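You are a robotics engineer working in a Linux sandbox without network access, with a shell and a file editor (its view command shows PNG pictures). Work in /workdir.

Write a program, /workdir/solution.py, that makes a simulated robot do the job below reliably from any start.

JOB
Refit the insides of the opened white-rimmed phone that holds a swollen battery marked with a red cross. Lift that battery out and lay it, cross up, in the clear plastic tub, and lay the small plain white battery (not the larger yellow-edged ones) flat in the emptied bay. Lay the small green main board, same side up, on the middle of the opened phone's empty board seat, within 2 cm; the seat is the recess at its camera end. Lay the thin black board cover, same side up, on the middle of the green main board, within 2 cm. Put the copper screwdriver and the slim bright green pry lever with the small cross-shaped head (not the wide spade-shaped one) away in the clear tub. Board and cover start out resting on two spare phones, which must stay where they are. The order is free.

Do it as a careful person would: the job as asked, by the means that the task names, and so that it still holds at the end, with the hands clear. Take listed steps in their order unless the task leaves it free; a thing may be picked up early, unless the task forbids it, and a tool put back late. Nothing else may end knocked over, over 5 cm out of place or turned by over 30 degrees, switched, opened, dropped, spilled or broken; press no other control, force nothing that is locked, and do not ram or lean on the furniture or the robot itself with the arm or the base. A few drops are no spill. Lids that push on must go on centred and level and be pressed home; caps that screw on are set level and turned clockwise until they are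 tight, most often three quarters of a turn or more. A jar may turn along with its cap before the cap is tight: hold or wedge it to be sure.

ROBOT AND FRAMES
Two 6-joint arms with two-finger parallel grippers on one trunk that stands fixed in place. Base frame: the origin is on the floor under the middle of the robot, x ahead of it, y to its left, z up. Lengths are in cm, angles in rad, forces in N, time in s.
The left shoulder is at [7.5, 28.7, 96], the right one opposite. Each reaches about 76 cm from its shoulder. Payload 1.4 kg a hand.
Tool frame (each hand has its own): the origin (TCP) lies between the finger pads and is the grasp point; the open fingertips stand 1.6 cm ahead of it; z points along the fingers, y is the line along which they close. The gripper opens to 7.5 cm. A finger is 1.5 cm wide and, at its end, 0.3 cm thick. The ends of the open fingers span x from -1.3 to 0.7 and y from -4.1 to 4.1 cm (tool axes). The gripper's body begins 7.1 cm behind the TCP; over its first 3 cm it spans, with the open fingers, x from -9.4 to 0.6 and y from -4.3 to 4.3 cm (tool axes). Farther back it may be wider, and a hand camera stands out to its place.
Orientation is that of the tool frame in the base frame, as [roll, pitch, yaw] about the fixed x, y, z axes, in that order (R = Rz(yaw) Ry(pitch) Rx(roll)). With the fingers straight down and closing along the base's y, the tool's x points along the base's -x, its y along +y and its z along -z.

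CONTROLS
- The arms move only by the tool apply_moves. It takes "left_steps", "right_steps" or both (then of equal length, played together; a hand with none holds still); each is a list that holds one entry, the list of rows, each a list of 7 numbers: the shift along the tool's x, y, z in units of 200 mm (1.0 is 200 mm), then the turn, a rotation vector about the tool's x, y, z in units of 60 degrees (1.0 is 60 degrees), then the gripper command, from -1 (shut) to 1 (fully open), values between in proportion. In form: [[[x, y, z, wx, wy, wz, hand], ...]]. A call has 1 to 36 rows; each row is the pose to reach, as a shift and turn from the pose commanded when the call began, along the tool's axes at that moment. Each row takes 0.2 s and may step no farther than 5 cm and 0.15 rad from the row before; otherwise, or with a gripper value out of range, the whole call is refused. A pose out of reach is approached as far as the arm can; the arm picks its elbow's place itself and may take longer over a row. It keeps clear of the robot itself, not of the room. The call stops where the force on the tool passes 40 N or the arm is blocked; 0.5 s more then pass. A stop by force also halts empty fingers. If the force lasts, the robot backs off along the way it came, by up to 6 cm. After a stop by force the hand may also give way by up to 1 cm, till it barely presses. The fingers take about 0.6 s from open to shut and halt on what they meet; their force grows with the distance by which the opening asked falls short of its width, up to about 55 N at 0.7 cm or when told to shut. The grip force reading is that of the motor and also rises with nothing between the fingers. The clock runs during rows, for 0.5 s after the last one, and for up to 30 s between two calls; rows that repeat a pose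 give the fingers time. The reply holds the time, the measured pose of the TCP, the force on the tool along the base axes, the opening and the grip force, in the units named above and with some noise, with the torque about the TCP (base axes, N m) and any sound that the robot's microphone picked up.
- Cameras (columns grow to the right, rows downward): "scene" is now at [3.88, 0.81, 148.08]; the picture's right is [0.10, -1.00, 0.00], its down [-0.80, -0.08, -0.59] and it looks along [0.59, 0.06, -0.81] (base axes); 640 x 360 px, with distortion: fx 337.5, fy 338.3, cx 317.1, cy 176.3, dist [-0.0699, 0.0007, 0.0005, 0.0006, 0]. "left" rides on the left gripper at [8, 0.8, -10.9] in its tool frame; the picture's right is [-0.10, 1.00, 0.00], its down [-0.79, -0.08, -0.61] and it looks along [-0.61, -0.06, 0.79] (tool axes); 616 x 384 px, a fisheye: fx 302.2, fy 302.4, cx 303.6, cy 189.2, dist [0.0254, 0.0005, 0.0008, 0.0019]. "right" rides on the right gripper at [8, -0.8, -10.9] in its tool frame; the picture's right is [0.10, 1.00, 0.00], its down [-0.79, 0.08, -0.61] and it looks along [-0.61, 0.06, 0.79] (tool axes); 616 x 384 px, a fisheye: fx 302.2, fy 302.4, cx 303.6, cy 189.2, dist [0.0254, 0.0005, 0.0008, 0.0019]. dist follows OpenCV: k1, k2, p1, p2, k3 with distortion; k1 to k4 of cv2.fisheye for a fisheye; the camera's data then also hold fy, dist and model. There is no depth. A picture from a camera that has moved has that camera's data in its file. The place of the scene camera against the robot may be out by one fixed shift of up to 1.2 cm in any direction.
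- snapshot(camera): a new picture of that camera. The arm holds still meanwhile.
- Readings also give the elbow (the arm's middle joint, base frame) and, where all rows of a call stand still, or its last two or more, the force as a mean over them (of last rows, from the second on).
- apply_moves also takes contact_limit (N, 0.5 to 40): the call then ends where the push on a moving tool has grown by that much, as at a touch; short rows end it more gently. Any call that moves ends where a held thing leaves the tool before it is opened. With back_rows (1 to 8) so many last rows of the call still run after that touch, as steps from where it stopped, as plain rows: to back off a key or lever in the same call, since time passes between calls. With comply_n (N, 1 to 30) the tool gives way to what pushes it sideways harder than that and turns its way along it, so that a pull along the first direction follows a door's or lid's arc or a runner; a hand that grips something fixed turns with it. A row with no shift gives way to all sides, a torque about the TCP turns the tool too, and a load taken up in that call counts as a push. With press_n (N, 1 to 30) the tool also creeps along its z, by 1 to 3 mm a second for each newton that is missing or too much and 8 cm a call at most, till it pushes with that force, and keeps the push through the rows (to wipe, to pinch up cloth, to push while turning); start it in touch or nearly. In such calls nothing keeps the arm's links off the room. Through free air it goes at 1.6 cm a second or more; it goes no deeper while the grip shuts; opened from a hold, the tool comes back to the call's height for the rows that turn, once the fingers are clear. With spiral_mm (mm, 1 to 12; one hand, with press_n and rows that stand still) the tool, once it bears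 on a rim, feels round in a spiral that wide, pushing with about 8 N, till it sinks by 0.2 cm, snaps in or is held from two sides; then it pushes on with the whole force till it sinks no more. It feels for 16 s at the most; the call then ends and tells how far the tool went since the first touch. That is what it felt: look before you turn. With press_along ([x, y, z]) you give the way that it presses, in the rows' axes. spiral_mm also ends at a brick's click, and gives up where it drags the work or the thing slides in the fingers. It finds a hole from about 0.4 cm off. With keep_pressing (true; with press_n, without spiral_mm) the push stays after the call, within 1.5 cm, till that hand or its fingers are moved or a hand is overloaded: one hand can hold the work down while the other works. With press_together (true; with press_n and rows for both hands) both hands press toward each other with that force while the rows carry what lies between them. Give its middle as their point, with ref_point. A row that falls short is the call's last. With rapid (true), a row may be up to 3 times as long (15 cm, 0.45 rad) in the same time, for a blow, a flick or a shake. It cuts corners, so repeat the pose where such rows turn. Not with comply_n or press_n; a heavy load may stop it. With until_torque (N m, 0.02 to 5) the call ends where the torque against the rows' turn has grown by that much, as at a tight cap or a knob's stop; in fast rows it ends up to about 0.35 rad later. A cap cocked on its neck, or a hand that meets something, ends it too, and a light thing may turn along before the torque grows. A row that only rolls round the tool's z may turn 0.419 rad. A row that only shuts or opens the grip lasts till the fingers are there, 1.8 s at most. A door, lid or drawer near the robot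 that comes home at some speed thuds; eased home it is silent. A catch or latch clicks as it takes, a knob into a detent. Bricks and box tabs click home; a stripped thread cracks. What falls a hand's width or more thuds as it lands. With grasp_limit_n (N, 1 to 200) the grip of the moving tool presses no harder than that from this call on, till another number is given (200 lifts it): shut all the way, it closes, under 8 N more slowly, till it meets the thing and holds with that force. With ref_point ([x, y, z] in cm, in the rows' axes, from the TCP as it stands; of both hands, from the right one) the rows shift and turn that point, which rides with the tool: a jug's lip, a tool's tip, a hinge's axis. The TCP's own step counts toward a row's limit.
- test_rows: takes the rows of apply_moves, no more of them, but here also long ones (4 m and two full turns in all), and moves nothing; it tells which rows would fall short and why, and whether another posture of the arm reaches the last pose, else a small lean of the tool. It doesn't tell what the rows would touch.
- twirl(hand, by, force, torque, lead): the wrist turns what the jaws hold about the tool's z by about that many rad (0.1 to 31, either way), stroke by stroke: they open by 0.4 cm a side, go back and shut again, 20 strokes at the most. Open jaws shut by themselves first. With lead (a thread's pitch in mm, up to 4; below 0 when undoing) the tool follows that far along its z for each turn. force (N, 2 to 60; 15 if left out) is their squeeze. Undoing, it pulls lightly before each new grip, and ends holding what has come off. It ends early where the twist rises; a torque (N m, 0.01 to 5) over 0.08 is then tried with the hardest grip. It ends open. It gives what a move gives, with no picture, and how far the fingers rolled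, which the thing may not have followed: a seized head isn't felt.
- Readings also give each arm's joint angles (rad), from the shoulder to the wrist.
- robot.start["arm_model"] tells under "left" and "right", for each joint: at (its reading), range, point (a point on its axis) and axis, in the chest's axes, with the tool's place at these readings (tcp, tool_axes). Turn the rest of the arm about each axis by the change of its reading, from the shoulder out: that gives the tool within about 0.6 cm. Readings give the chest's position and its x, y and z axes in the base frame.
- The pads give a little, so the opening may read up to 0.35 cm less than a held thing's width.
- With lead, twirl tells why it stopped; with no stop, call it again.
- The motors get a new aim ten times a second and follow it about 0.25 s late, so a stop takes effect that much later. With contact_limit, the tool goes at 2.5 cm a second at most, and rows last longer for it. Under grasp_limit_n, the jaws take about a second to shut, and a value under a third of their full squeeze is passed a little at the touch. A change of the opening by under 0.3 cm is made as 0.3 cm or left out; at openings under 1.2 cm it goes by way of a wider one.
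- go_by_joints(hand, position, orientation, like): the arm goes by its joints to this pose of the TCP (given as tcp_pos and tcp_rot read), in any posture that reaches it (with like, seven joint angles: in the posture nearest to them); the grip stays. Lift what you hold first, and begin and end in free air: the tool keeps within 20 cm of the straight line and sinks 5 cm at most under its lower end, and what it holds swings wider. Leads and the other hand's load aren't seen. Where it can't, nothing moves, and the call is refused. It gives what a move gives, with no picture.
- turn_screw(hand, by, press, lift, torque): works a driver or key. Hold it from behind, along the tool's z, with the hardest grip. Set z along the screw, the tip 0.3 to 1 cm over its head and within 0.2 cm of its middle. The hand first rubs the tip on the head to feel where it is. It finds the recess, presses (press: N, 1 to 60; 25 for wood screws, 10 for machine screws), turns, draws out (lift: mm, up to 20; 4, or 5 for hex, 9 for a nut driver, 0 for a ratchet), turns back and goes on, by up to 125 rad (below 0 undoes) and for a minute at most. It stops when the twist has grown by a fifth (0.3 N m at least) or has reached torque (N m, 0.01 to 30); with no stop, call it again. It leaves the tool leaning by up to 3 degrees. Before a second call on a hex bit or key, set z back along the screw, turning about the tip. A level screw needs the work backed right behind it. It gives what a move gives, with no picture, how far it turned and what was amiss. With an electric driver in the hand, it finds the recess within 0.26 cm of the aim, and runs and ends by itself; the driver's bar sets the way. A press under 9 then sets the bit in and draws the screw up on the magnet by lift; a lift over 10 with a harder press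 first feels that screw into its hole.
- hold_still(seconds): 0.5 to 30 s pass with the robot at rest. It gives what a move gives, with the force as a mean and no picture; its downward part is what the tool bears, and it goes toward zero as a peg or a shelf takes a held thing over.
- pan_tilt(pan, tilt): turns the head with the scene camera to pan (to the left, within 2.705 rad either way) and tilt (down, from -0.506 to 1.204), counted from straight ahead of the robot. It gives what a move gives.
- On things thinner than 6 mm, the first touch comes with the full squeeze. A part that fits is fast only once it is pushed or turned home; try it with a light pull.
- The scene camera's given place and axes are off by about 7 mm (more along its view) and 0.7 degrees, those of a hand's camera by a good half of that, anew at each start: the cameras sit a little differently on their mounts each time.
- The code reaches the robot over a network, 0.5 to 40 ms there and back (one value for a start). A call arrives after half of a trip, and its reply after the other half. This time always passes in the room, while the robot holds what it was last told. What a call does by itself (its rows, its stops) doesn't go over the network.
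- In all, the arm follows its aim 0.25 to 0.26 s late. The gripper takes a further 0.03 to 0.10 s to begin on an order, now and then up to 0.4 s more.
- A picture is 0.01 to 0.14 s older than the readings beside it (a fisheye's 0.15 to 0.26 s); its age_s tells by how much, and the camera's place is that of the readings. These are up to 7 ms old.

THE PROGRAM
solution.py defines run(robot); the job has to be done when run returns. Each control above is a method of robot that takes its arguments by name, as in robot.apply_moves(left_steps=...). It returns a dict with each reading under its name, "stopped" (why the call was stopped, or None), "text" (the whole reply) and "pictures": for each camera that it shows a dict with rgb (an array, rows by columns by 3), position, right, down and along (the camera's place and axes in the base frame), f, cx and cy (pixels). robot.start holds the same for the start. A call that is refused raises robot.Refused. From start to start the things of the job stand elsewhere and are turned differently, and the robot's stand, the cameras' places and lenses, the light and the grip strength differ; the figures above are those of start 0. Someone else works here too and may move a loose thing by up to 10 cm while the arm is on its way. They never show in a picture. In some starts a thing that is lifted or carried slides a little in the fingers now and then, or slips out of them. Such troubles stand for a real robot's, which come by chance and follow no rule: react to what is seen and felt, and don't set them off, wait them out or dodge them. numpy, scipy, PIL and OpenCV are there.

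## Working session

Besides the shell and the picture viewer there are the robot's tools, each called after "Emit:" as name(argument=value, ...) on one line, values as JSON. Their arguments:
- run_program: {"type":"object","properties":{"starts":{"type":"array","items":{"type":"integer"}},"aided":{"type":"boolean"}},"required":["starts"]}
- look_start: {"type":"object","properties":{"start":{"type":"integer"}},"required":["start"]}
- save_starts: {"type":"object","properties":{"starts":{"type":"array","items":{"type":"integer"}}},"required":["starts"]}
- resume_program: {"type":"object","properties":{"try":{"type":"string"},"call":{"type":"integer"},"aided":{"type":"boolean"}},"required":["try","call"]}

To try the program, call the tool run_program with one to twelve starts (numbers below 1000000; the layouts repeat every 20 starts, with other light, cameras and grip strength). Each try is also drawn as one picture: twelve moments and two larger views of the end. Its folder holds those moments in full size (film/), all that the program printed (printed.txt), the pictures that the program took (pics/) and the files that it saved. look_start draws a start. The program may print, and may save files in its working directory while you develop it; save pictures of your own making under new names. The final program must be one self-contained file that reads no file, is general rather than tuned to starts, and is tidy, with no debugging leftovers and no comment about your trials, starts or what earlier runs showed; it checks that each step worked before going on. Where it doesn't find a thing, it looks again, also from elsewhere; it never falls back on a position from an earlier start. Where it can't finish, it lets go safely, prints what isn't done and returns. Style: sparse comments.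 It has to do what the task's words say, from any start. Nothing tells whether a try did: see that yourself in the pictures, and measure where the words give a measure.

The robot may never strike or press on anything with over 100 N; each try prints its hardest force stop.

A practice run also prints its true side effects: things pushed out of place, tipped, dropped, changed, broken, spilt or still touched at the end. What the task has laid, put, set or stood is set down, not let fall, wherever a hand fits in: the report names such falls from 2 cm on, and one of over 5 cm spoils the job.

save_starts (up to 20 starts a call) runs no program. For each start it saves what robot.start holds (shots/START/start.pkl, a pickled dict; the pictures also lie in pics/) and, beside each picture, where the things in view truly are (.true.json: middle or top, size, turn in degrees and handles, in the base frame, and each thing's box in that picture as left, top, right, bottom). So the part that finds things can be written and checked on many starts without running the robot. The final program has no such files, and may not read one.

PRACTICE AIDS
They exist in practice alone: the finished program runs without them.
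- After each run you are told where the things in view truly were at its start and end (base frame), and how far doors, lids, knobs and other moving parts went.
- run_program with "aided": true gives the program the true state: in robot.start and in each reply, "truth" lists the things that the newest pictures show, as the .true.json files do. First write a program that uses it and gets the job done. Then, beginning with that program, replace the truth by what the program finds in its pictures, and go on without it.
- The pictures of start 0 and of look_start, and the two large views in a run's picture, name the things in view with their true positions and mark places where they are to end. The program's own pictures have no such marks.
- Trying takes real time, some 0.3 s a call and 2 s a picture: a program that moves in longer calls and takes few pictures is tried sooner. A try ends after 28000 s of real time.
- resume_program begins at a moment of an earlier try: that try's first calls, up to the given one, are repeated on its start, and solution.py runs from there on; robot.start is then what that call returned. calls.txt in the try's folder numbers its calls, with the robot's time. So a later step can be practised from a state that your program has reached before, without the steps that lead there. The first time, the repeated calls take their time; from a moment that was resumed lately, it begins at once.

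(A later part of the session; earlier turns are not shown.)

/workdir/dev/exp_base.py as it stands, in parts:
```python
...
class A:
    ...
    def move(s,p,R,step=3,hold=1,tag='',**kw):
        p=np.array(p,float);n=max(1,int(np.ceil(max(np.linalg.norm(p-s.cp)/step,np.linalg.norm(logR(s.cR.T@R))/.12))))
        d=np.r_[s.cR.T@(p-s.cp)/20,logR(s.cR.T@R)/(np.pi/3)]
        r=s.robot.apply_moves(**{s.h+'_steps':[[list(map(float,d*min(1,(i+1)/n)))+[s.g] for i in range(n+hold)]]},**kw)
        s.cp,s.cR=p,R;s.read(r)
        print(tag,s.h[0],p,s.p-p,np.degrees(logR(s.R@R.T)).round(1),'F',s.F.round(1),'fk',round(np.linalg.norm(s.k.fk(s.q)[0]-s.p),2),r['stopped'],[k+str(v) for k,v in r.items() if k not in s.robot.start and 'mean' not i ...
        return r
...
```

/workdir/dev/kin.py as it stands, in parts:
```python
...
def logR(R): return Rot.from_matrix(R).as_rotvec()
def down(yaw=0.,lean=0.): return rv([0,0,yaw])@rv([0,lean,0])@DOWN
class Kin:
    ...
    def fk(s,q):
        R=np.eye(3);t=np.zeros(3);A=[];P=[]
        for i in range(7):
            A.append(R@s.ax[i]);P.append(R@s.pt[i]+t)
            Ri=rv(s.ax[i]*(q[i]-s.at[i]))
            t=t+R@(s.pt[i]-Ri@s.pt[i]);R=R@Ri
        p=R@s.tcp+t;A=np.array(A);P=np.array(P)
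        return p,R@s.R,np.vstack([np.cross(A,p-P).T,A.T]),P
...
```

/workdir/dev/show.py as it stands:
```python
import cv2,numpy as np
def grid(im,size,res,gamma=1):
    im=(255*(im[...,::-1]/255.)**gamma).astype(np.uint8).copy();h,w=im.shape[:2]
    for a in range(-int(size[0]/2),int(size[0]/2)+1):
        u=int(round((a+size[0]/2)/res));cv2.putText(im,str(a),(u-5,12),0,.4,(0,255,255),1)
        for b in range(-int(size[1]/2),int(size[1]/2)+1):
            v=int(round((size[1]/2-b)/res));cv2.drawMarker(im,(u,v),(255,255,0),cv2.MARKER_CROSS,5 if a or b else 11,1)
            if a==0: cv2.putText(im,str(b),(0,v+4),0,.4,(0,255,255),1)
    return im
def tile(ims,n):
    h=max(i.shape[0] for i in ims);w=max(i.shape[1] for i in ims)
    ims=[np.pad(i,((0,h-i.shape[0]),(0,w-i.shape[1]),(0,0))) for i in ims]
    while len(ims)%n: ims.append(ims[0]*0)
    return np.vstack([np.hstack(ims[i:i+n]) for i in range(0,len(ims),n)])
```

View /workdir/pics/a.png

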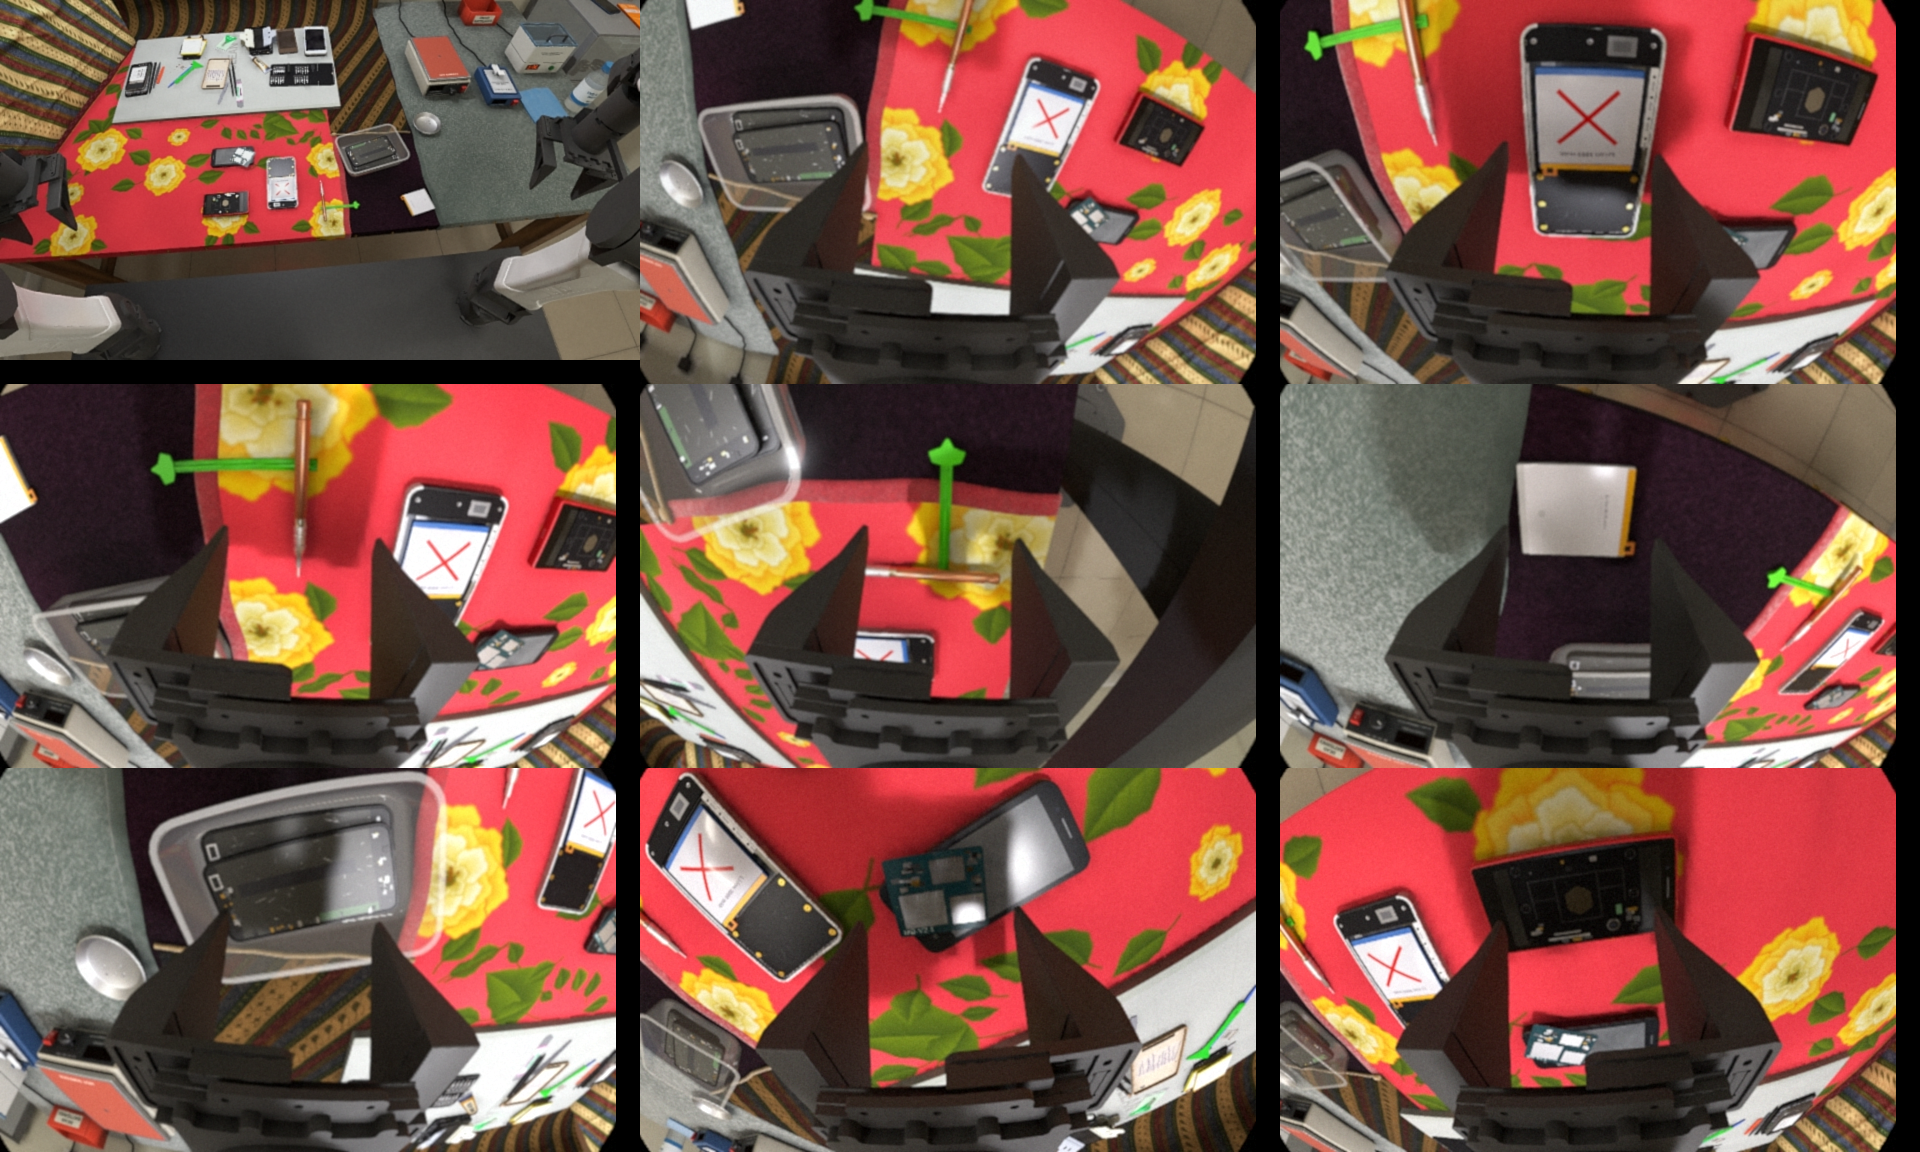

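```bash
cd /workdir; cat dev/kin.py > solution.py; echo >> solution.py; cat dev/exp_base.py >> solution.py; cat >> solution.py <<'E'

def run(robot):
    import sys;sys.stdout=open('out.txt','w',buffering=1)
    L,R=A(robot,'left'),A(robot,'right')
    L.move([22,42,100],down(.3));R.move([42,-8,86],down(0))
    D=[]
    def rec(tag):
        qc,_=fine(R.cp,R.cR);qr,_=fine(R.p,R.R);D.append((tag,R.r['clock'],qc,R.q.copy(),qr,R.cp.copy(),R.p.copy(),R.F.copy()))
    def fine(p,Rm):
        q=R.q.copy()
        for _ in range(6):
            pp,RR,J,_=R.k.fk(q);q=q+np.linalg.pinv(J)@np.r_[p-pp,logR(Rm@RR.T)]
        return q,0
    def goq(q,tag,hold=0,step=3):
        p,Rm,_,_=R.k.fk(q);u,_,v=np.linalg.svd(Rm);R.move(p,u@v,hold=hold,step=step);rec(tag)
    rec('init');q=D[-1][2].copy()
    for i in range(4):goq(q,'still',hold=3)
    for j in (1,3,0,4,5,6):
        for d in [3]*10+[0]*2+[-3]*12+[0]*2+[30,0,-30,0,10,-10]:
            q[j]+=d*1e-3;goq(q,f'j{j}')
    rng=np.random.default_rng(0);q0=q.copy()
    for i in range(80):
        q=q0+(q-q0)*.9+rng.normal(size=7)*rng.choice([.003,.01,.025]);goq(q,'rand')
    pickle.dump(D,open('fr.pkl','wb'))
    try:
        r=robot.go_by_joints(hand='right',position=[22,-45,100],orientation=[float(x) for x in Rot.from_matrix(down(-.3)).as_euler('xyz')]);print(r['text'])
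    except Exception as e: print('ERR',e)
E
```

```text
(no output)
```

Emit:
run_program(starts=[1,6])

```text
start 1: the program ran to its end; ended at 213 s after 279 calls; force stops 0; side effects: none; picture: runs/006_start1/film.png
truly, at the start (base frame, cm): screwdriver middle [35.6, -5.0, 76.5], turned -92.0 degrees; parts tub middle [47.3, -19.1, 78.0], turned -77.0 degrees; pry lever middle [33.0, -9.0, 76.2], turned 0.0 degrees; swollen battery middle [39.4, 4.9, 76.8], turned -90.0 degrees; parts tub top [47.3, -19.1, 76.4], turned -77.0 degrees; spare battery middle [32.3, -28.6, 76.2], turned 13.0 degrees; battery bay top [39.1, 4.9, 76.4], turned -90.0 degrees; main board middle [49.4, 15.1, 77.1], turned 63.0 degrees; board cover seat top [45.4, 5.0, 76.5], turned -90.0 degrees; board cover middle [36.0, 19.0, 77.1], turned -90.0 degrees; swivel cap middle [29.7, -5.0, 77.0], turned to 0.0 degrees (shut 0.0, open 360.0); phone middle [36.0, 19.0, 76.5], turned 0.0 degrees; speaker module middle [34.7, 5.0, 76.6], turned -90.0 degrees; opened phone middle [41.0, 5.0, 76.4], turned -90.0 degrees; small phone frame middle [46.5, -19.5, 76.7], turned 11.0 degrees; small phone frame middle [48.0, -19.3, 77.4], turned 16.0 degrees
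truly, at the end (base frame, cm): screwdriver middle [35.6, -5.0, 76.5], turned -92.0 degrees; parts tub middle [47.3, -19.1, 78.0], turned -77.0 degrees; pry lever middle [33.0, -9.0, 76.2], turned 0.0 degrees; swollen battery middle [39.4, 4.9, 76.8], turned -90.0 degrees; parts tub top [47.3, -19.1, 76.4], turned -77.0 degrees; spare battery middle [32.3, -28.6, 76.2], turned 13.0 degrees; battery bay top [39.1, 4.9, 76.4], turned -90.0 degrees; main board middle [49.4, 15.1, 77.1], turned 63.0 degrees; board cover seat top [45.4, 5.0, 76.5], turned -90.0 degrees; board cover middle [36.0, 19.0, 77.1], turned -90.0 degrees; phone middle [36.0, 19.0, 76.5], turned 0.0 degrees; screw dish middle [56.5, -37.5, 76.7], turned -90.0 degrees; small phone frame middle [46.5, -19.5, 76.7], turned 11.0 degrees; small phone frame middle [48.0, -19.3, 77.4], turned 16.0 degrees; small phone middle [50.0, 18.0, 76.5], turned 0.0 degrees
truly, parts that move: swivel cap turns from 0 (shut) to 360 (open) degrees: 0 at the start, 0 to 0 on the way, 0 at the end

start 6: the program ran to its end; ended at 214 s after 279 calls; force stops 0; side effects: none; picture: runs/006_start6/film.png
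truly, at the start (base frame, cm): screwdriver middle [45.6, -10.0, 76.5], turned -92.0 degrees; parts tub middle [58.0, -16.0, 78.0], turned -90.0 degrees; pry lever middle [43.0, -14.0, 76.2], turned 0.0 degrees; swollen battery middle [49.3, -0.1, 76.8], turned -90.0 degrees; parts tub top [58.0, -16.0, 76.4], turned -90.0 degrees; spare battery middle [41.5, -28.7, 76.2], turned -135.0 degrees; battery bay top [49.1, -0.1, 76.4], turned -90.0 degrees; main board middle [61.1, 16.5, 77.1], turned 6.0 degrees; board cover seat top [55.4, 0.0, 76.5], turned -90.0 degrees; board cover middle [46.0, 14.0, 77.1], turned -90.0 degrees; swivel cap middle [39.7, -10.0, 77.0], turned to 0.0 degrees (shut 0.0, open 360.0); phone middle [46.0, 14.0, 76.5], turned 0.0 degrees; speaker module middle [44.7, 0.0, 76.6], turned -90.0 degrees; opened phone middle [51.0, 0.0, 76.4], turned -90.0 degrees; small phone frame middle [57.1, -16.2, 76.7], turned -2.0 degrees; small phone frame middle [58.6, -16.3, 77.4], turned 3.0 degrees
truly, at the end (base frame, cm): screwdriver middle [45.6, -10.0, 76.5], turned -92.0 degrees; parts tub middle [58.0, -16.0, 78.0], turned -90.0 degrees; pry lever middle [43.0, -14.0, 76.2], turned 0.0 degrees; swollen battery middle [49.3, -0.1, 76.8], turned -90.0 degrees; parts tub top [58.0, -16.0, 76.4], turned -90.0 degrees; spare battery middle [41.5, -28.7, 76.2], turned -135.0 degrees; battery bay top [49.1, -0.1, 76.4], turned -90.0 degrees; main board middle [61.1, 16.5, 77.1], turned 6.0 degrees; board cover seat top [55.4, 0.0, 76.5], turned -90.0 degrees; board cover middle [46.0, 14.0, 77.1], turned -90.0 degrees; phone middle [46.0, 14.0, 76.5], turned 0.0 degrees
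truly, parts that move: swivel cap turns from 0 (shut) to 360 (open) degrees: 0 at the start, 0 to 0 on the way, 0 at the end
```

```bash
cd /workdir/dev; cat > t.py <<'E'
from lib import *
D=pickle.load(open('/workdir/runs/006_start1/fr.pkl','rb'));D2=pickle.load(open('/workdir/runs/006_start6/fr.pkl','rb'))
np.set_printoptions(precision=1,formatter={'float':lambda x:'%6.1f'%x})
J=[0,1,3,4,5,6]
for i,(d,e) in enumerate(zip(D,D2)):
    if i<135 or i>250:print(d[0],((d[2]-D[max(i-1,0)][2])*1e3)[J].round().astype(int),((d[4]-d[2])*1e3)[J],((e[4]-e[2])*1e3)[J])
E
python t.py; tail -22 /workdir/runs/006_start1/out.txt
```

```text
init [0 0 0 0 0 0] [   4.9   -5.0   -4.2   11.6   -2.0    4.5] [   1.9  -13.0   12.5   -9.3   -3.3   -1.7]
still [0 0 0 0 0 0] [   4.7   -5.9   -2.9   10.3   -1.5    4.3] [   1.8  -12.6   11.8   -9.0   -3.3   -1.8]
still [0 0 0 0 0 0] [   4.6   -5.5   -3.7   10.6   -1.5    4.2] [   2.0  -12.4   11.4   -8.8   -3.3   -1.6]
still [0 0 0 0 0 0] [   4.5   -5.0   -4.4   10.9   -1.5    4.1] [   1.9  -12.0   10.7   -8.5   -3.3   -1.7]
still [0 0 0 0 0 0] [   4.4   -4.6   -5.1   11.2   -1.5    4.0] [   2.1  -11.7   10.3   -8.3   -3.3   -1.5]
j1 [0 3 0 0 0 0] [   3.5   -7.3   -4.8    8.4   -1.4    3.1] [   2.3  -14.6   10.3   -9.3   -2.9   -1.4]
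j1 [0 3 0 0 0 0] [   4.0  -10.7   -4.8    4.3   -1.2    4.6] [   1.2  -13.7   10.5   -7.2   -4.0   -2.3]
j1 [0 3 0 0 0 0] [   3.6   -5.4   -4.6    8.0   -2.0    4.2] [   1.0  -15.8    9.3   -6.9   -4.0   -2.6]
j1 [0 3 0 0 0 0] [   4.3   -8.8   -4.9    5.5   -1.4    3.7] [   1.3  -10.0    3.2   -2.4   -3.3   -2.3]
j1 [0 3 0 0 0 0] [   4.2  -10.8   -3.5    3.1   -1.4    3.6] [   1.5   -7.0   -0.1    0.8   -2.9   -2.1]
j1 [0 3 0 0 0 0] [   6.2  -11.2   -1.5    1.6   -2.0    4.6] [   1.3  -12.4    3.9   -3.5   -3.7   -2.3]
j1 [0 3 0 0 0 0] [   3.8  -10.1   -2.4    2.9   -2.1    3.4] [   0.7  -10.9    2.1    0.1   -2.5   -2.9]
j1 [0 3 0 0 0 0] [   6.5  -15.8    4.9   -5.2   -0.2    4.9] [   1.8  -10.9    1.2   -0.2   -3.5   -1.8]
j1 [0 3 0 0 0 0] [   4.2  -13.6    5.0   -1.2   -1.9    4.8] [   0.5  -13.1    0.5   -0.4   -3.5   -2.1]
j1 [0 3 0 0 0 0] [   5.4  -13.0    3.8   -0.9   -1.2    5.9] [   1.4  -15.9    0.8   -3.5   -2.1   -2.2]
j1 [0 0 0 0 0 0] [   5.3  -12.4    3.0    0.3   -1.6    3.7] [   1.3  -16.5    2.1   -4.3   -2.1   -2.3]
j1 [0 0 0 0 0 0] [   5.3  -12.4    3.4   -0.2   -1.6    4.6] [   1.1  -15.4    0.5   -2.8   -2.6   -2.5]
j1 [ 0 -3  0  0  0  0] [   4.6   -9.8    3.6   -0.0   -1.6    3.9] [   1.2  -12.8    1.5   -3.5   -2.6   -2.4]
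j1 [ 0 -3  0  0  0  0] [   4.2   -6.4    2.7   -3.1   -1.9    4.7] [   1.3  -10.3    2.0   -3.4   -2.6   -2.3]
j1 [ 0 -3  0  0  0  0] [   4.1   -4.2    2.7   -1.4   -2.4    4.6] [   1.6   -5.2   -2.7    4.5   -3.2   -2.1]
j1 [ 0 -3  0  0  0  0] [   3.2   -1.9    1.1    0.9   -2.4    3.7] [  -0.3   -4.0   -1.8   -0.9   -4.3   -1.9]
j1 [ 0 -3  0  0  0  0] [   3.1    1.0    2.8   -6.1   -1.7    2.6] [  -0.5    0.0   -3.2    2.2   -3.5   -2.1]
j1 [ 0 -3  0  0  0  0] [   2.5    3.4    4.2   -6.9   -1.8    4.1] [   2.0    2.6   -2.2   -2.8   -1.1   -1.7]
j1 [ 0 -3  0  0  0  0] [   2.4    6.6    3.9   -4.5   -1.8    3.9] [   1.9    5.3   -1.0   -0.1   -0.8   -0.8]
j1 [ 0 -3  0  0  0  0] [   3.2   11.1   -0.2   -0.6   -1.4    2.5] [   1.6    8.5   -1.4    0.1   -0.8   -1.1]
j1 [ 0 -3  0  0  0  0] [   2.0   13.2   -0.5   -0.3   -1.0    3.5] [   1.0   12.9  -12.0    9.3   -0.8   -1.6]
j1 [ 0 -3  0  0  0  0] [   2.4   15.9    0.7   -0.3   -1.4    3.9] [   1.4   15.1   -9.5    5.0    0.6   -2.2]
j1 [ 0 -3  0  0  0  0] [   1.8   17.1    1.5    0.7   -1.4    3.3] [   1.6   17.8  -12.7   10.7   -1.7   -2.0]
j1 [ 0 -3  0  0  0  0] [   2.4   11.9    2.1   -4.6   -0.0    4.0] [   0.8   20.0  -11.9    3.1   -1.0   -2.8]
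j1 [0 0 0 0 0 0] [   2.4   11.9    2.1   -4.6   -0.0    4.0] [   1.1   19.8  -11.9    3.2   -1.0   -2.5]
j1 [0 0 0 0 0 0] [   2.5   11.5    2.8   -4.9   -0.0    4.1] [   1.1   19.8  -11.9    3.2   -1.0   -2.5]
j1 [ 0 30  0  0  0  0] [   3.7  -13.8    0.6    0.6    0.1    3.3] [   0.5  -10.3    0.7   -7.5   -1.9   -1.1]
j1 [0 0 0 0 0 0] [   3.0  -15.3    3.7   -2.7    1.0    4.5] [   0.0  -10.4    0.5   -7.2   -1.9   -1.6]
j1 [  0 -30   0   0   0   0] [   3.7   12.2    5.6   -3.0    1.5    3.0] [   1.1   18.7   -0.5   -0.7    0.2   -2.5]
j1 [0 0 0 0 0 0] [   4.0   12.6    4.5   -2.3    1.5    3.4] [   1.5   18.9   -1.8    0.3    0.2   -2.1]
j1 [ 0 10  0  0  0  0] [   2.6    1.8    6.7   -4.6   -0.2    4.2] [   1.4   10.2   -2.0    1.5    0.1   -2.2]
j1 [  0 -10   0   0   0   0] [   3.0   14.0   -9.7   12.3    0.6    2.4] [   1.7   18.4   -6.5    7.8    0.1   -1.9]
j3 [0 0 3 0 0 0] [   1.8   12.5  -10.4    8.8   -0.2    3.4] [   2.3   15.2   -3.4    0.4    0.2   -1.3]
j3 [0 0 3 0 0 0] [   3.7   10.6   -5.3    3.5    1.5    3.0] [   1.6   13.6   -2.0   -2.4    0.2   -2.0]
j3 [0 0 3 0 0 0] [   2.6   10.0   -1.7    0.7    1.0    4.1] [   3.1   13.3   -5.7    5.8    0.9   -2.5]
j3 [0 0 3 0 0 0] [   3.8   10.4   -2.3    1.3   -1.0    4.3] [   1.5   12.2   -3.4   -1.1    0.1   -2.1]
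j3 [0 0 3 0 0 0] [   1.6    8.7    4.1   -3.7   -0.2    3.1] [   1.3   11.4   -4.6   -2.1    0.1   -2.4]
j3 [0 0 3 0 0 0] [   3.1    7.9    2.6   -4.3   -0.2    3.7] [   0.5   14.2  -10.8   10.9    0.1   -3.2]
j3 [0 0 3 0 0 0] [   2.3    9.3   -1.7   -1.7    0.6    3.8] [   1.6   13.1  -12.2    8.6    1.1   -2.1]
j3 [0 0 3 0 0 0] [   2.1   10.3   -5.6    9.3    0.2    3.5] [   1.0   13.0  -10.1    4.4    0.6   -2.7]
j3 [0 0 3 0 0 0] [   3.3   11.1  -11.6    7.9   -0.1    3.7] [   0.7   11.3   -2.3   -0.6   -0.4   -3.1]
j3 [0 0 3 0 0 0] [   2.1    7.9   -2.9    1.3    1.2    3.5] [   1.8   10.0   -2.2    1.2    2.1   -2.0]
j3 [0 0 0 0 0 0] [   1.9    9.6   -5.1    3.5    0.2    3.3] [   1.8    9.9   -2.4    1.5    2.1   -2.0]
j3 [0 0 0 0 0 0] [   1.7    9.3   -4.9    3.7    0.2    3.1] [   1.8    9.9   -2.4    1.5    2.1   -2.0]
j3 [ 0  0 -3  0  0  0] [   1.4    8.4   -0.4    3.1    0.2    2.8] [   1.3   12.3   -7.1    7.7    1.7   -2.5]
j3 [ 0  0 -3  0  0  0] [   1.2   10.0    0.1    5.6   -0.7    2.5] [   0.4   12.1   -7.7    9.6    0.3   -1.4]
j3 [ 0  0 -3  0  0  0] [   2.6    9.8    0.0    4.6    1.6    4.1] [   0.4   11.6  -15.8    9.9   -1.5   -3.3]
j3 [ 0  0 -3  0  0  0] [   3.0   11.7   -6.0    9.5    1.7    4.4] [  -0.4   10.0   -8.8    2.3   -0.9   -2.0]
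j3 [ 0  0 -3  0  0  0] [   2.9    9.3    1.1    1.5    0.6    2.2] [  -0.5    9.4   -4.7    1.8   -0.9   -2.1]
j3 [ 0  0 -3  0  0  0] [   3.4   10.6    0.4    5.7    1.9    2.7] [   0.3   11.5   -5.0    5.7   -0.1   -1.3]
j3 [ 0  0 -3  0  0  0] [   1.4   10.2    3.7    3.9   -1.6    2.9] [   0.1   11.2   -1.5    2.8   -0.9   -1.6]
j3 [ 0  0 -3  0  0  0] [   3.0    9.9   -4.0    6.5   -0.4    3.6] [   1.1    8.4    3.6   -7.6    1.7   -2.5]
j3 [ 0  0 -3  0  0  0] [   1.8    8.7    0.8    4.1    0.6    3.4] [  -0.2   10.9    2.9   -2.5    0.7   -1.8]
j3 [ 0  0 -3  0  0  0] [   2.0    8.8    3.1    4.7    0.6    3.6] [   2.0   11.2    2.2    1.0    0.7   -1.6]
j3 [ 0  0 -3  0  0  0] [   1.9    8.5    3.5    4.9   -0.2    3.4] [   0.5   10.4    0.5    1.4   -0.0   -1.1]
j3 [ 0  0 -3  0  0  0] [   2.4    9.1   -3.9    7.0    0.4    2.8] [   0.8   12.0   -6.6    6.9    0.5   -2.8]
j3 [0 0 0 0 0 0] [   2.2    8.4   -2.3    6.1    0.4    3.8] [   0.8   11.7   -8.5    3.7    1.0   -2.8]
j3 [0 0 0 0 0 0] [   2.2    8.4   -2.3    6.1    0.4    3.8] [   0.9   11.3   -7.8    3.4    1.0   -2.6]
j3 [ 0  0 30  0  0  0] [   1.0    7.0  -11.5    4.7   -0.2    2.5] [  -1.1   10.1   -4.3   -2.0    0.3   -2.8]
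j3 [0 0 0 0 0 0] [   2.7    9.6  -13.3    6.6    0.6    3.0] [  -0.3   11.1   -6.0    1.4    1.1   -2.0]
j3 [  0   0 -30   0   0   0] [   1.9    9.7   10.0    2.9    0.6    1.3] [  -1.4   12.2   -6.7    4.9   -0.9    0.2]
j3 [0 0 0 0 0 0] [   1.7    9.5   10.4    2.7    0.6    1.1] [   0.1   11.1   -4.4    1.9    0.0    0.5]
j3 [ 0  0 10  0  0  0] [   3.5    9.6   -4.6    7.7    0.6    1.9] [   0.4   10.3   -8.1    2.3    0.4   -1.2]
j3 [  0   0 -10   0   0   0] [   0.9    9.1   -0.6    6.9   -0.0    2.5] [   0.2    9.5    3.0    2.0    0.4   -0.2]
j0 [3 0 0 0 0 0] [   1.0    6.0    0.8    2.7   -0.4    2.4] [  -1.1    9.1    2.8    2.6    0.4    0.3]
j0 [3 0 0 0 0 0] [  -2.1    7.1   -1.9    4.8    0.6    0.4] [  -2.7   10.1    0.3    4.1    0.4   -0.3]
j0 [3 0 0 0 0 0] [  -3.6    8.5   -4.1    7.3   -0.5   -0.2] [  -4.2   10.2   -0.3    4.6    0.4   -1.8]
j0 [3 0 0 0 0 0] [  -5.0    7.6   -1.9    4.3    0.4    1.4] [  -3.3   11.2   -2.0    5.3    0.4   -1.9]
j0 [3 0 0 0 0 0] [  -3.9    8.7   -5.6    7.4    1.5    0.6] [  -4.7    9.7    0.3    1.7   -0.5   -1.3]
j0 [3 0 0 0 0 0] [  -4.0    8.5   -4.4    6.4    1.5    1.4] [  -5.6    9.4    1.9    0.8    0.4   -2.2]
j0 [3 0 0 0 0 0] [  -1.6    8.8   -5.3    6.0   -0.4   -0.2] [  -2.7   11.1   -1.8    2.9    0.4   -2.3]
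j0 [3 0 0 0 0 0] [  -2.6    8.2   -3.5    4.7   -0.4    0.8] [  -4.6   10.8   -1.3    2.7    0.4   -1.2]
j0 [3 0 0 0 0 0] [  -0.7    6.3   -0.5    1.9    0.5    0.7] [  -5.3    7.6    3.2   -0.8    0.4   -2.9]
j0 [3 0 0 0 0 0] [  -1.9    6.9   -1.6    2.4    0.5    0.5] [  -2.8    8.4    1.5    0.2    0.6   -2.4]
j0 [0 0 0 0 0 0] [  -1.8    6.5   -0.9    2.1    0.5    0.6] [  -2.8    8.4    1.5    0.2    0.6   -2.4]
j0 [0 0 0 0 0 0] [  -1.8    6.5   -0.9    2.1    0.5    0.6] [  -2.8    8.3    1.2    0.6    0.6   -2.4]
j0 [-3  0  0  0  0  0] [   0.8    8.7   -3.9    4.7   -0.4    0.2] [  -2.5    9.6   -0.9    3.0   -0.4   -3.1]
j0 [-3  0  0  0  0  0] [   1.6    7.7   -3.2    4.1    0.0    1.0] [   0.9    8.1    0.7    1.6    1.3   -0.7]
j0 [-3  0  0  0  0  0] [   3.1    8.6   -4.8    4.8    0.0   -0.5] [   1.9    7.9    1.6    0.6    0.6   -1.6]
j0 [-3  0  0  0  0  0] [   4.7    7.1   -0.9    2.4    0.0    1.1] [   3.2    8.0    1.7    0.3    0.6    0.6]
j0 [-3  0  0  0  0  0] [   7.3    7.4    0.2    1.0    0.0    0.7] [   1.4    9.0   -0.3    1.7   -0.9   -1.2]
j0 [-3  0  0  0  0  0] [   6.5    7.8   -0.4    2.1   -0.4    1.0] [   3.4    9.3    0.1    2.0    0.8   -0.2]
j0 [-3  0  0  0  0  0] [   6.2    5.6    2.9   -0.7    0.5    1.7] [   3.0    8.1    0.9   -0.5    0.0   -0.6]
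j0 [-3  0  0  0  0  0] [   4.3    5.4    2.8   -0.4    0.5    1.7] [   2.1    7.6    1.7   -1.6    0.5   -0.5]
j0 [-3  0  0  0  0  0] [   4.1    8.5   -1.5    2.5   -0.4   -0.5] [   2.8    7.5    1.9   -1.6    0.5   -1.8]
j0 [-3  0  0  0  0  0] [   3.1    5.6    3.7   -1.5    0.5    1.5] [   2.4    9.3   -0.8   -1.7    1.0    0.8]
j0 [-3  0  0  0  0  0] [   3.4    5.4    2.7   -0.4    0.5    0.0] [   2.5    8.1    1.4   -2.7    1.0    0.1]
j0 [-3  0  0  0  0  0] [   2.6    6.0    0.4    1.3    0.5    0.2] [   3.4    9.5    0.1   -2.8    1.0   -1.1]
j0 [0 0 0 0 0 0] [   2.5    6.4   -0.3    1.6    0.5    0.1] [   3.5    9.6   -0.8   -1.9    1.0   -0.9]
j0 [0 0 0 0 0 0] [   2.5    6.4   -0.3    1.6    0.5    0.1] [   3.5    9.6   -0.8   -1.9    1.0   -0.9]
j0 [30  0  0  0  0  0] [  -5.3    8.2   -2.8    3.2    0.0   -0.8] [  -2.4    7.6    2.7   -2.9    2.0    1.0]
j0 [0 0 0 0 0 0] [  -4.8    6.7   -0.9    1.1    1.0   -0.4] [  -1.9    7.6    2.3   -2.5    2.0    1.5]
j0 [-30   0   0   0   0   0] [   4.8    8.2   -2.4    1.0    1.0   -0.8] [   4.6    8.6   -0.7   -2.9    1.9    0.1]
j0 [0 0 0 0 0 0] [   4.5    7.8   -2.0    1.1    1.0    0.1] [   4.4    8.4   -0.3   -3.0    1.9   -0.1]
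j0 [10  0  0  0  0  0] [  -0.2    6.7   -1.8    1.9    1.0    2.2] [  -0.4    8.3   -7.1    8.1    3.3    4.0]
j0 [-10   0   0   0   0   0] [   4.5    7.7   -2.3    1.5    1.0    0.1] [   5.0    9.0   -7.1   -0.4    1.6    0.6]
j4 [0 0 0 3 0 0] [   3.1    6.9   -1.7    4.0    0.5    0.7] [   4.1    9.0   -5.3   -1.6    2.0    3.7]
j4 [0 0 0 3 0 0] [   3.2    7.5   -3.0    1.9    0.5    0.8] [   4.2    7.4   -2.9   -5.4    2.0    1.8]
j4 [0 0 0 3 0 0] [   3.2    6.9   -1.7    0.3    0.4   -1.2] [   4.0    7.6   -2.3   -7.9    2.4    1.6]
j4 [0 0 0 3 0 0] [   2.6    7.4   -3.4   -2.0   -0.4   -1.8] [   3.8    7.4   -1.6  -11.4    2.4    1.4]
j4 [0 0 0 3 0 0] [   3.2    5.0    5.4  -10.1   -0.0   -1.2] [   3.2    8.0   -3.1   -3.6    1.7    2.8]
j4 [0 0 0 3 0 0] [   2.5    8.2    2.0   -2.4    0.1   -2.0] [   3.2    8.2   -3.8   -1.6    1.5    2.7]
j4 [0 0 0 3 0 0] [   2.2    6.7    3.4   -7.6    0.2   -2.2] [   3.3    9.2   -5.2    0.3    1.4    1.8]
j4 [0 0 0 3 0 0] [   1.0    7.6    3.3   -3.0   -1.0   -1.5] [   3.6    9.5   -6.5   -1.6    1.4    2.2]
j4 [0 0 0 3 0 0] [   1.7    6.9    3.4   -7.1   -0.1   -2.7] [   5.0    5.5    0.4   -6.2    1.8    2.6]
j4 [0 0 0 3 0 0] [   1.8    7.9    1.7   -4.2   -0.7   -2.7] [   3.5    9.2   -7.8    3.2    1.9    2.0]
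j4 [0 0 0 0 0 0] [   2.1    5.8    4.7   -6.8    0.3   -2.4] [   3.6    7.9   -5.8    0.9    2.9    3.1]
j4 [0 0 0 0 0 0] [   2.0    6.2    4.0   -6.4    0.3   -2.5] [   3.6    7.9   -5.8    0.9    2.9    3.1]
j4 [ 0  0  0 -3  0  0] [   2.5    7.3   -3.5    3.0    0.3   -2.0] [   3.8    9.6  -11.2    6.6    1.1    1.4]
j4 [ 0  0  0 -3  0  0] [   2.1    6.5   -2.0   -0.2    0.9   -2.3] [   3.6    9.1  -11.0    9.0    1.6    3.1]
j4 [ 0  0  0 -3  0  0] [   2.9    7.3   -4.1    4.2    0.9   -1.5] [   2.6    9.0   -8.7    2.6    1.0    1.2]
j4 [ 0  0  0 -3  0  0] [   1.6    8.0   -4.5    7.0    0.9   -0.9] [   3.2    7.7   -7.2    3.7    1.9    1.8]
j4 [ 0  0  0 -3  0  0] [   2.2    5.9   -1.6    6.4    0.1   -2.2] [   3.4    8.0   -7.4    6.5    1.9    2.0]
j4 [ 0  0  0 -3  0  0] [   2.8    7.2   -3.8   -0.9    0.4   -1.6] [   2.6    9.8   -7.6    3.1    1.2    2.2]
j4 [ 0  0  0 -3  0  0] [   2.8    7.2   -3.8    2.1    0.4   -1.6] [   2.4    7.1   -4.1    2.5    0.4    2.0]
j4 [ 0  0  0 -3  0  0] [   2.5    8.1   -4.8    6.1   -0.0   -2.0] [   2.8    8.7   -7.8    2.6    1.8    2.4]
j4 [ 0  0  0 -3  0  0] [   1.3    6.2   -3.6    8.9    0.4   -1.1] [   2.7    8.2   -6.1    4.4    1.8    2.3]
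j4 [ 0  0  0 -3  0  0] [   2.8    7.7   -6.4    0.2    1.6   -1.6] [   0.9    7.9   -4.2    5.5    0.9    2.5]
j4 [ 0  0  0 -3  0  0] [   2.7    7.1   -5.0    2.3    1.6   -1.7] [   0.9    7.4   -2.0   -0.0    1.2    1.5]
j4 [ 0  0  0 -3  0  0] [   2.9    7.6   -6.2    5.6    0.7   -1.6] [   1.2    7.2   -1.6    2.8    1.2    1.8]
j4 [0 0 0 0 0 0] [   2.7    7.5   -5.5    5.1    0.7   -1.7] [   1.2    7.2   -1.6    2.8    1.2    1.8]
j4 [0 0 0 0 0 0] [   2.7    7.5   -5.5    5.1    0.7   -1.7] [   1.2    7.2   -1.6    2.8    1.2    1.8]
j4 [ 0  0  0 30  0  0] [   3.8    6.7   -3.4    0.3    3.6   -0.7] [   0.7    7.1   -1.8   -4.9    1.9    1.3]
j4 [0 0 0 0 0 0] [   3.3    5.8   -2.2   -0.9    1.8   -1.1] [   0.6    7.5   -2.8   -4.3    1.9    1.2]
j4 [  0   0   0 -30   0   0] [   5.9    6.3  -11.0    8.6    3.5    0.2] [   1.8    7.9   -1.8   -1.3    0.8    1.3]
j4 [0 0 0 0 0 0] [   3.4    6.7   -8.8    3.9    3.6   -1.0] [   1.8    7.9   -1.5   -1.7    0.8    1.3]
j4 [ 0  0  0 10  0  0] [   2.9    7.4   -9.0    2.6    1.9   -1.5] [   1.8    8.3   -0.1   -5.3    1.0    2.4]
j4 [  0   0   0 -10   0   0] [   3.0    5.8   -8.0    8.8    2.1   -1.4] [   0.5    5.9    0.7    1.8    1.2    1.1]
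j5 [0 0 0 0 3 0] [   3.0    5.8   -8.0    8.8   -0.9   -1.4] [   0.2    6.0    0.1    2.3   -1.8    0.8]
j5 [0 0 0 0 3 0] [   1.7    8.2  -10.7    8.3   -3.4   -0.7] [   1.2    5.0    1.4    1.1   -2.1    1.8]
rand [ 3 -4  2  0 -1  5] [  -2.9    1.8   -2.4    3.0   -4.9   -0.6] [  -4.9    5.4  -16.3   11.9   -7.5    0.4]
rand [-30  -8  -1   7   9  -1] [   5.1    9.5    8.9   -7.7   -7.2    1.4] [   4.6   12.4   -4.5   -3.1   -7.6   -1.2]
rand [-12  14   0  20  -5 -10] [   3.4   -5.1   12.7  -12.8   -1.6    4.1] [  -0.4   -1.2   -4.6   -3.1   -4.3    4.3]
rand [ 7 -4  0 -1  0  2] [   1.2   -0.8   10.7   -7.2   -0.6   -0.4] [  -1.7    2.6   -5.6    0.8    0.8    2.6]
rand [ 7 -5  3 -5  1  5] [  -4.3    3.2    8.9   -4.5   -1.6   -3.5] [  -3.1    5.2    0.1   -3.1   -1.3   -2.3]
rand [ 53  27 -11   0  13   1] [  -1.9  -16.7   14.5   -5.3   -1.4   -2.4] [  -3.9  -16.1    9.0   -2.2   -5.0   -3.5]
rand [  0   2   3  -6 -11  -8] [   1.6  -13.0   10.9   -7.1    4.5   -0.0] [  -2.7  -14.5    6.6    0.0    0.5   -1.3]
rand [-3  0 -2 -5  2  5] [   2.2  -10.9   11.2   -3.1    3.6   -0.6] [  -1.2  -11.1    6.2   -2.4   -0.9   -6.0]
rand [  1 -11   1  -5 -27  -7] [  -0.1   -1.1   10.7   -6.5    3.3   -0.9] [  -2.5   -2.1    8.5   -7.3    6.5    0.7]
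rand [ 13   0   0  -4 -38   7] [  -5.9    0.3    7.9   -1.8    6.9   -7.2] [  -3.8   -1.3    9.1   -1.5    6.9   -5.1]
rand [-2  4  4 -3  1 -1] [  -4.0   -4.0    5.2   -2.2    4.7   -6.8] [  -2.9   -4.1    3.8   -1.5    5.2   -5.7]
rand [ 30  -2   7   5 -12  30] [  -6.8   -2.5    5.8   -7.3    5.4   -9.0] [  -4.1   -2.8    4.4   -7.5    6.4   -7.4]
rand [-12  -3  -1   0  10   0] [   2.3    0.5    7.2   -7.0   -0.3   -6.2] [   0.4    1.0    3.4   -3.8   -2.5   -5.1]
rand [-8  2  3  0  7 -4] [   2.5   -1.5    3.9   -6.3   -4.3   -3.1] [  -0.9   -2.1    2.2   -2.8   -6.1   -1.4]
rand [-7  0  1 12 -5 18] [   2.0   -1.3    3.5   -4.4   -0.2   -7.4] [   1.8   -1.0   -1.2   -4.5    0.1   -4.5]
rand [-21  -3  -5 -10   2   5] [   3.3    0.8    6.2    1.7   -0.8   -8.3] [   2.2    2.9    1.1    5.3   -1.3   -4.4]
rand [-3  4  3  3  6 -2] [   3.3   -0.7   -0.4    4.9   -2.1   -0.6] [   1.3   -1.4   -0.8   -0.9   -6.1   -1.4]
rand [ 4  1 -2  0  0 -8] [   0.9   -1.1    2.3   -2.6   -1.7    2.4] [  -0.2   -1.9    0.3    3.4   -5.9    4.4]
rand [-5  1  6  7 -8 -3] [   3.4   -2.1    4.1   -6.4    4.4    3.8] [   2.3   -3.2   -2.3   -4.0    1.6    6.8]
rand [ 20   1 -10   7  15 -33] [  -6.1   -3.5    8.7   -3.9   -3.6    5.3] [  -3.5   -4.4    6.6    0.0   -1.8    4.9]
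rand [-2 -5 13 -6 -5 -2] [  -2.4    0.7   -2.8    0.4    0.5    9.0] [  -2.0    1.4   -5.6    0.8    1.4    6.4]
rand [12 -3 16  3 14 -3] [  -4.9    3.8    1.4   -3.2   -3.5    4.2] [  -4.0    3.0   -1.9   -2.7   -1.7    6.1]
rand [-2 -1 -3 -5  6  1] [  -3.2    6.0    0.2    4.7   -9.5    0.5] [  -3.5    4.0    0.9    2.5   -7.7    0.3]
rand [ -3  -8 -12  -4   5   1] [  -0.7   13.1    3.2    4.2   -1.9    1.0] [  -0.9   15.3    0.1    7.3   -6.4    0.7]
rand [-24 -22 -24  14 -37 -12] [   4.3   15.0   11.5   -6.9    6.6    6.8] [   0.8   10.4   18.9   -7.7    7.9    3.2]
rand [-5  4  1 -8  0  3] [   4.8   10.3    7.4   -0.7    6.9    1.0] [   3.0    4.3    5.1   -0.4    6.4    0.1]
 r [42.2  -6.6  88.29] [-0.28 -0.04 -0.91] [-0.9  0.8 -0.2] F [-5.9 -2.8 -1.6] fk 0.04 None []
 r [42.43 -6.72 88.08] [-0.29 -0.05 -0.61] [-0.8  0.7  0.2] F [-1.1 -1.7 -1.3] fk 0.05 None []
clock: 212.8
left_tcp_pos: [21.96, 42.26, 100.06]
left_tcp_rot: [-3.142, 0.004, -2.843]
left_contact_force: [-0.5, 0.0, 0.0]
left_moment: [0.01, -0.01, 0.04]
left_finger_gap: 7.51
left_grasp_force: 0.1
left_joint angles: [-0.593, -0.11, 0.0, 1.848, 1.401, 1.569, -0.293]
left_elbow: [5.19, 29.49, 122.2]
right_tcp_pos: [22.27, -45.21, 99.94]
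right_tcp_rot: [-3.138, -0.002, 2.84]
right_contact_force: [3.8, -1.5, 0.5]
right_moment: [-0.06, -0.04, -0.06]
right_finger_gap: 7.51
right_grasp_force: 0.1
right_joint angles: [-0.677, -0.033, 0.0, 1.78, 1.393, 1.576, -0.374]
right_elbow: [6.91, -30.7, 122.42]
chest position: [-0.01, 0.0, 96.01]
chest axes: [[1.0, -0.0001, 0.0], [0.0001, 1.0, 0.0], [0.0, 0.0, 1.0]]
head pan, tilt: [0.276, 1.201]
```

```bash
cd /workdir/dev; cat > t.py <<'E'
from lib import *
from kin import Kin
from scipy.optimize import least_squares
st=pickle.load(open('/workdir/shots/1/start.pkl','rb'));K=Kin(st['arm_model']['right'],np.array(st['chest position']))
X=[]
for s in(1,6):
    D=pickle.load(open(f'/workdir/runs/006_start{s}/fr.pkl','rb'))
    for a,b in zip(D,D[1:]):
        if b[0]=='rand' or abs(b[2]-a[2]).max()>.005:X.append(((a[4]-a[2])*1e3,(b[2]-a[2])*1e3,(b[4]-b[2])*1e3))
X=np.array(X);E=np.zeros((len(X),7))
for j in (0,1,3,4,5,6):
    f=lambda p:np.clip(p[0]*X[:,0,j]-p[1]*X[:,1,j],p[2],p[3])-X[:,2,j]
    r=least_squares(f,[.8,.8,-6,6]);E[:,j]=r.fun;print(j,r.x,r.fun.std(),X[:,2,j].std())
J=K.fk(D[-1][2])[2];print('resid',(E@J.T/1e3).std(0)*[1,1,1,57,57,57],'raw',(X[:,2]@J.T/1e3).std(0)*[1,1,1,57,57,57],'hold',((X[:,2]-X[:,0])@J.T/1e3).std(0)*[1,1,1,57,57,57])
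D=pickle.load(open(f'/workdir/runs/006_start1/fr.pkl','rb'))
print(np.array([b[6]-a[6] for a,b in zip(D,D[1:]) if abs(b[2]-a[2]).max()<1e-4]).T)
E
python t.py
```

```text
0 [ 0.79  0.48 -4.23  3.37] 1.464577089052791 3.2768848179383627
1 [  0.95   0.92 -12.34  16.89] 2.6928860548085076 10.055069774235795
3 [ 0.66  0.48 -9.64  8.35] 4.808812987921723 7.1581486600674475
4 [ 0.5   0.19 -4.51  4.09] 4.463858151544674 5.144832490546684
5 [ 0.85  0.63 -4.23  6.07] 1.9853168088730226 4.373332295959156
6 [ 0.67  0.57 -5.79  4.69] 1.9298351832273386 4.276016932770162
resid [0.08 0.07 0.1  0.14 0.21 0.12] raw [0.15 0.16 0.4  0.4  0.51 0.3 ] hold [0.18 0.2  0.45 0.48 0.61 0.33]
[[ 0.01  0.01  0.01  0.01 -0.01  0.    0.   -0.01  0.03  0.   -0.01  0.   -0.01  0.   -0.05  0.   -0.01  0.    0.01  0.    0.01  0.    0.    0.01  0.    0.    0.    0.1   0.    0.    0.    0.01
  -0.01  0.    0.    0.    0.02  0.   -0.02  0.  ]
 [-0.01  0.    0.    0.   -0.01  0.    0.    0.   -0.03  0.02  0.   -0.01 -0.01  0.    0.04 -0.01  0.    0.    0.    0.    0.01 -0.01  0.    0.   -0.01  0.    0.01 -0.07  0.    0.    0.01  0.
   0.01 -0.01  0.    0.    0.    0.    0.02 -0.02]
 [ 0.    0.    0.    0.    0.   -0.01  0.    0.   -0.02  0.01 -0.01  0.01 -0.01  0.   -0.06  0.    0.    0.    0.    0.    0.01  0.01  0.01  0.   -0.01  0.    0.01 -0.08  0.    0.01  0.01  0.
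   0.   -0.01  0.    0.01  0.    0.01 -0.01 -0.02]]
```

```bash
cd /workdir/dev; cat > t.py <<'E'
from lib import *
L=pickle.load(open('/workdir/runs/003_start8/log.pkl','rb'))
print(len(L),L[-1].keys())
ims=[]
for i in (-5,-4,-2,-1):
    p=list(L[i]['pictures'].values())[0];im=p['rgb'][130:330,90:510,::-1]
    ims.append(cv2.resize((255*(im/255.)**.6).astype(np.uint8),None,fx=2.3,fy=2.3,interpolation=cv2.INTER_CUBIC))
cv2.imwrite('/workdir/pics/a.png',tile(ims,2))
E
python t.py
```

```text
22 dict_keys(['stopped', 'text', 'taken', 'truth', 'pictures'])
```

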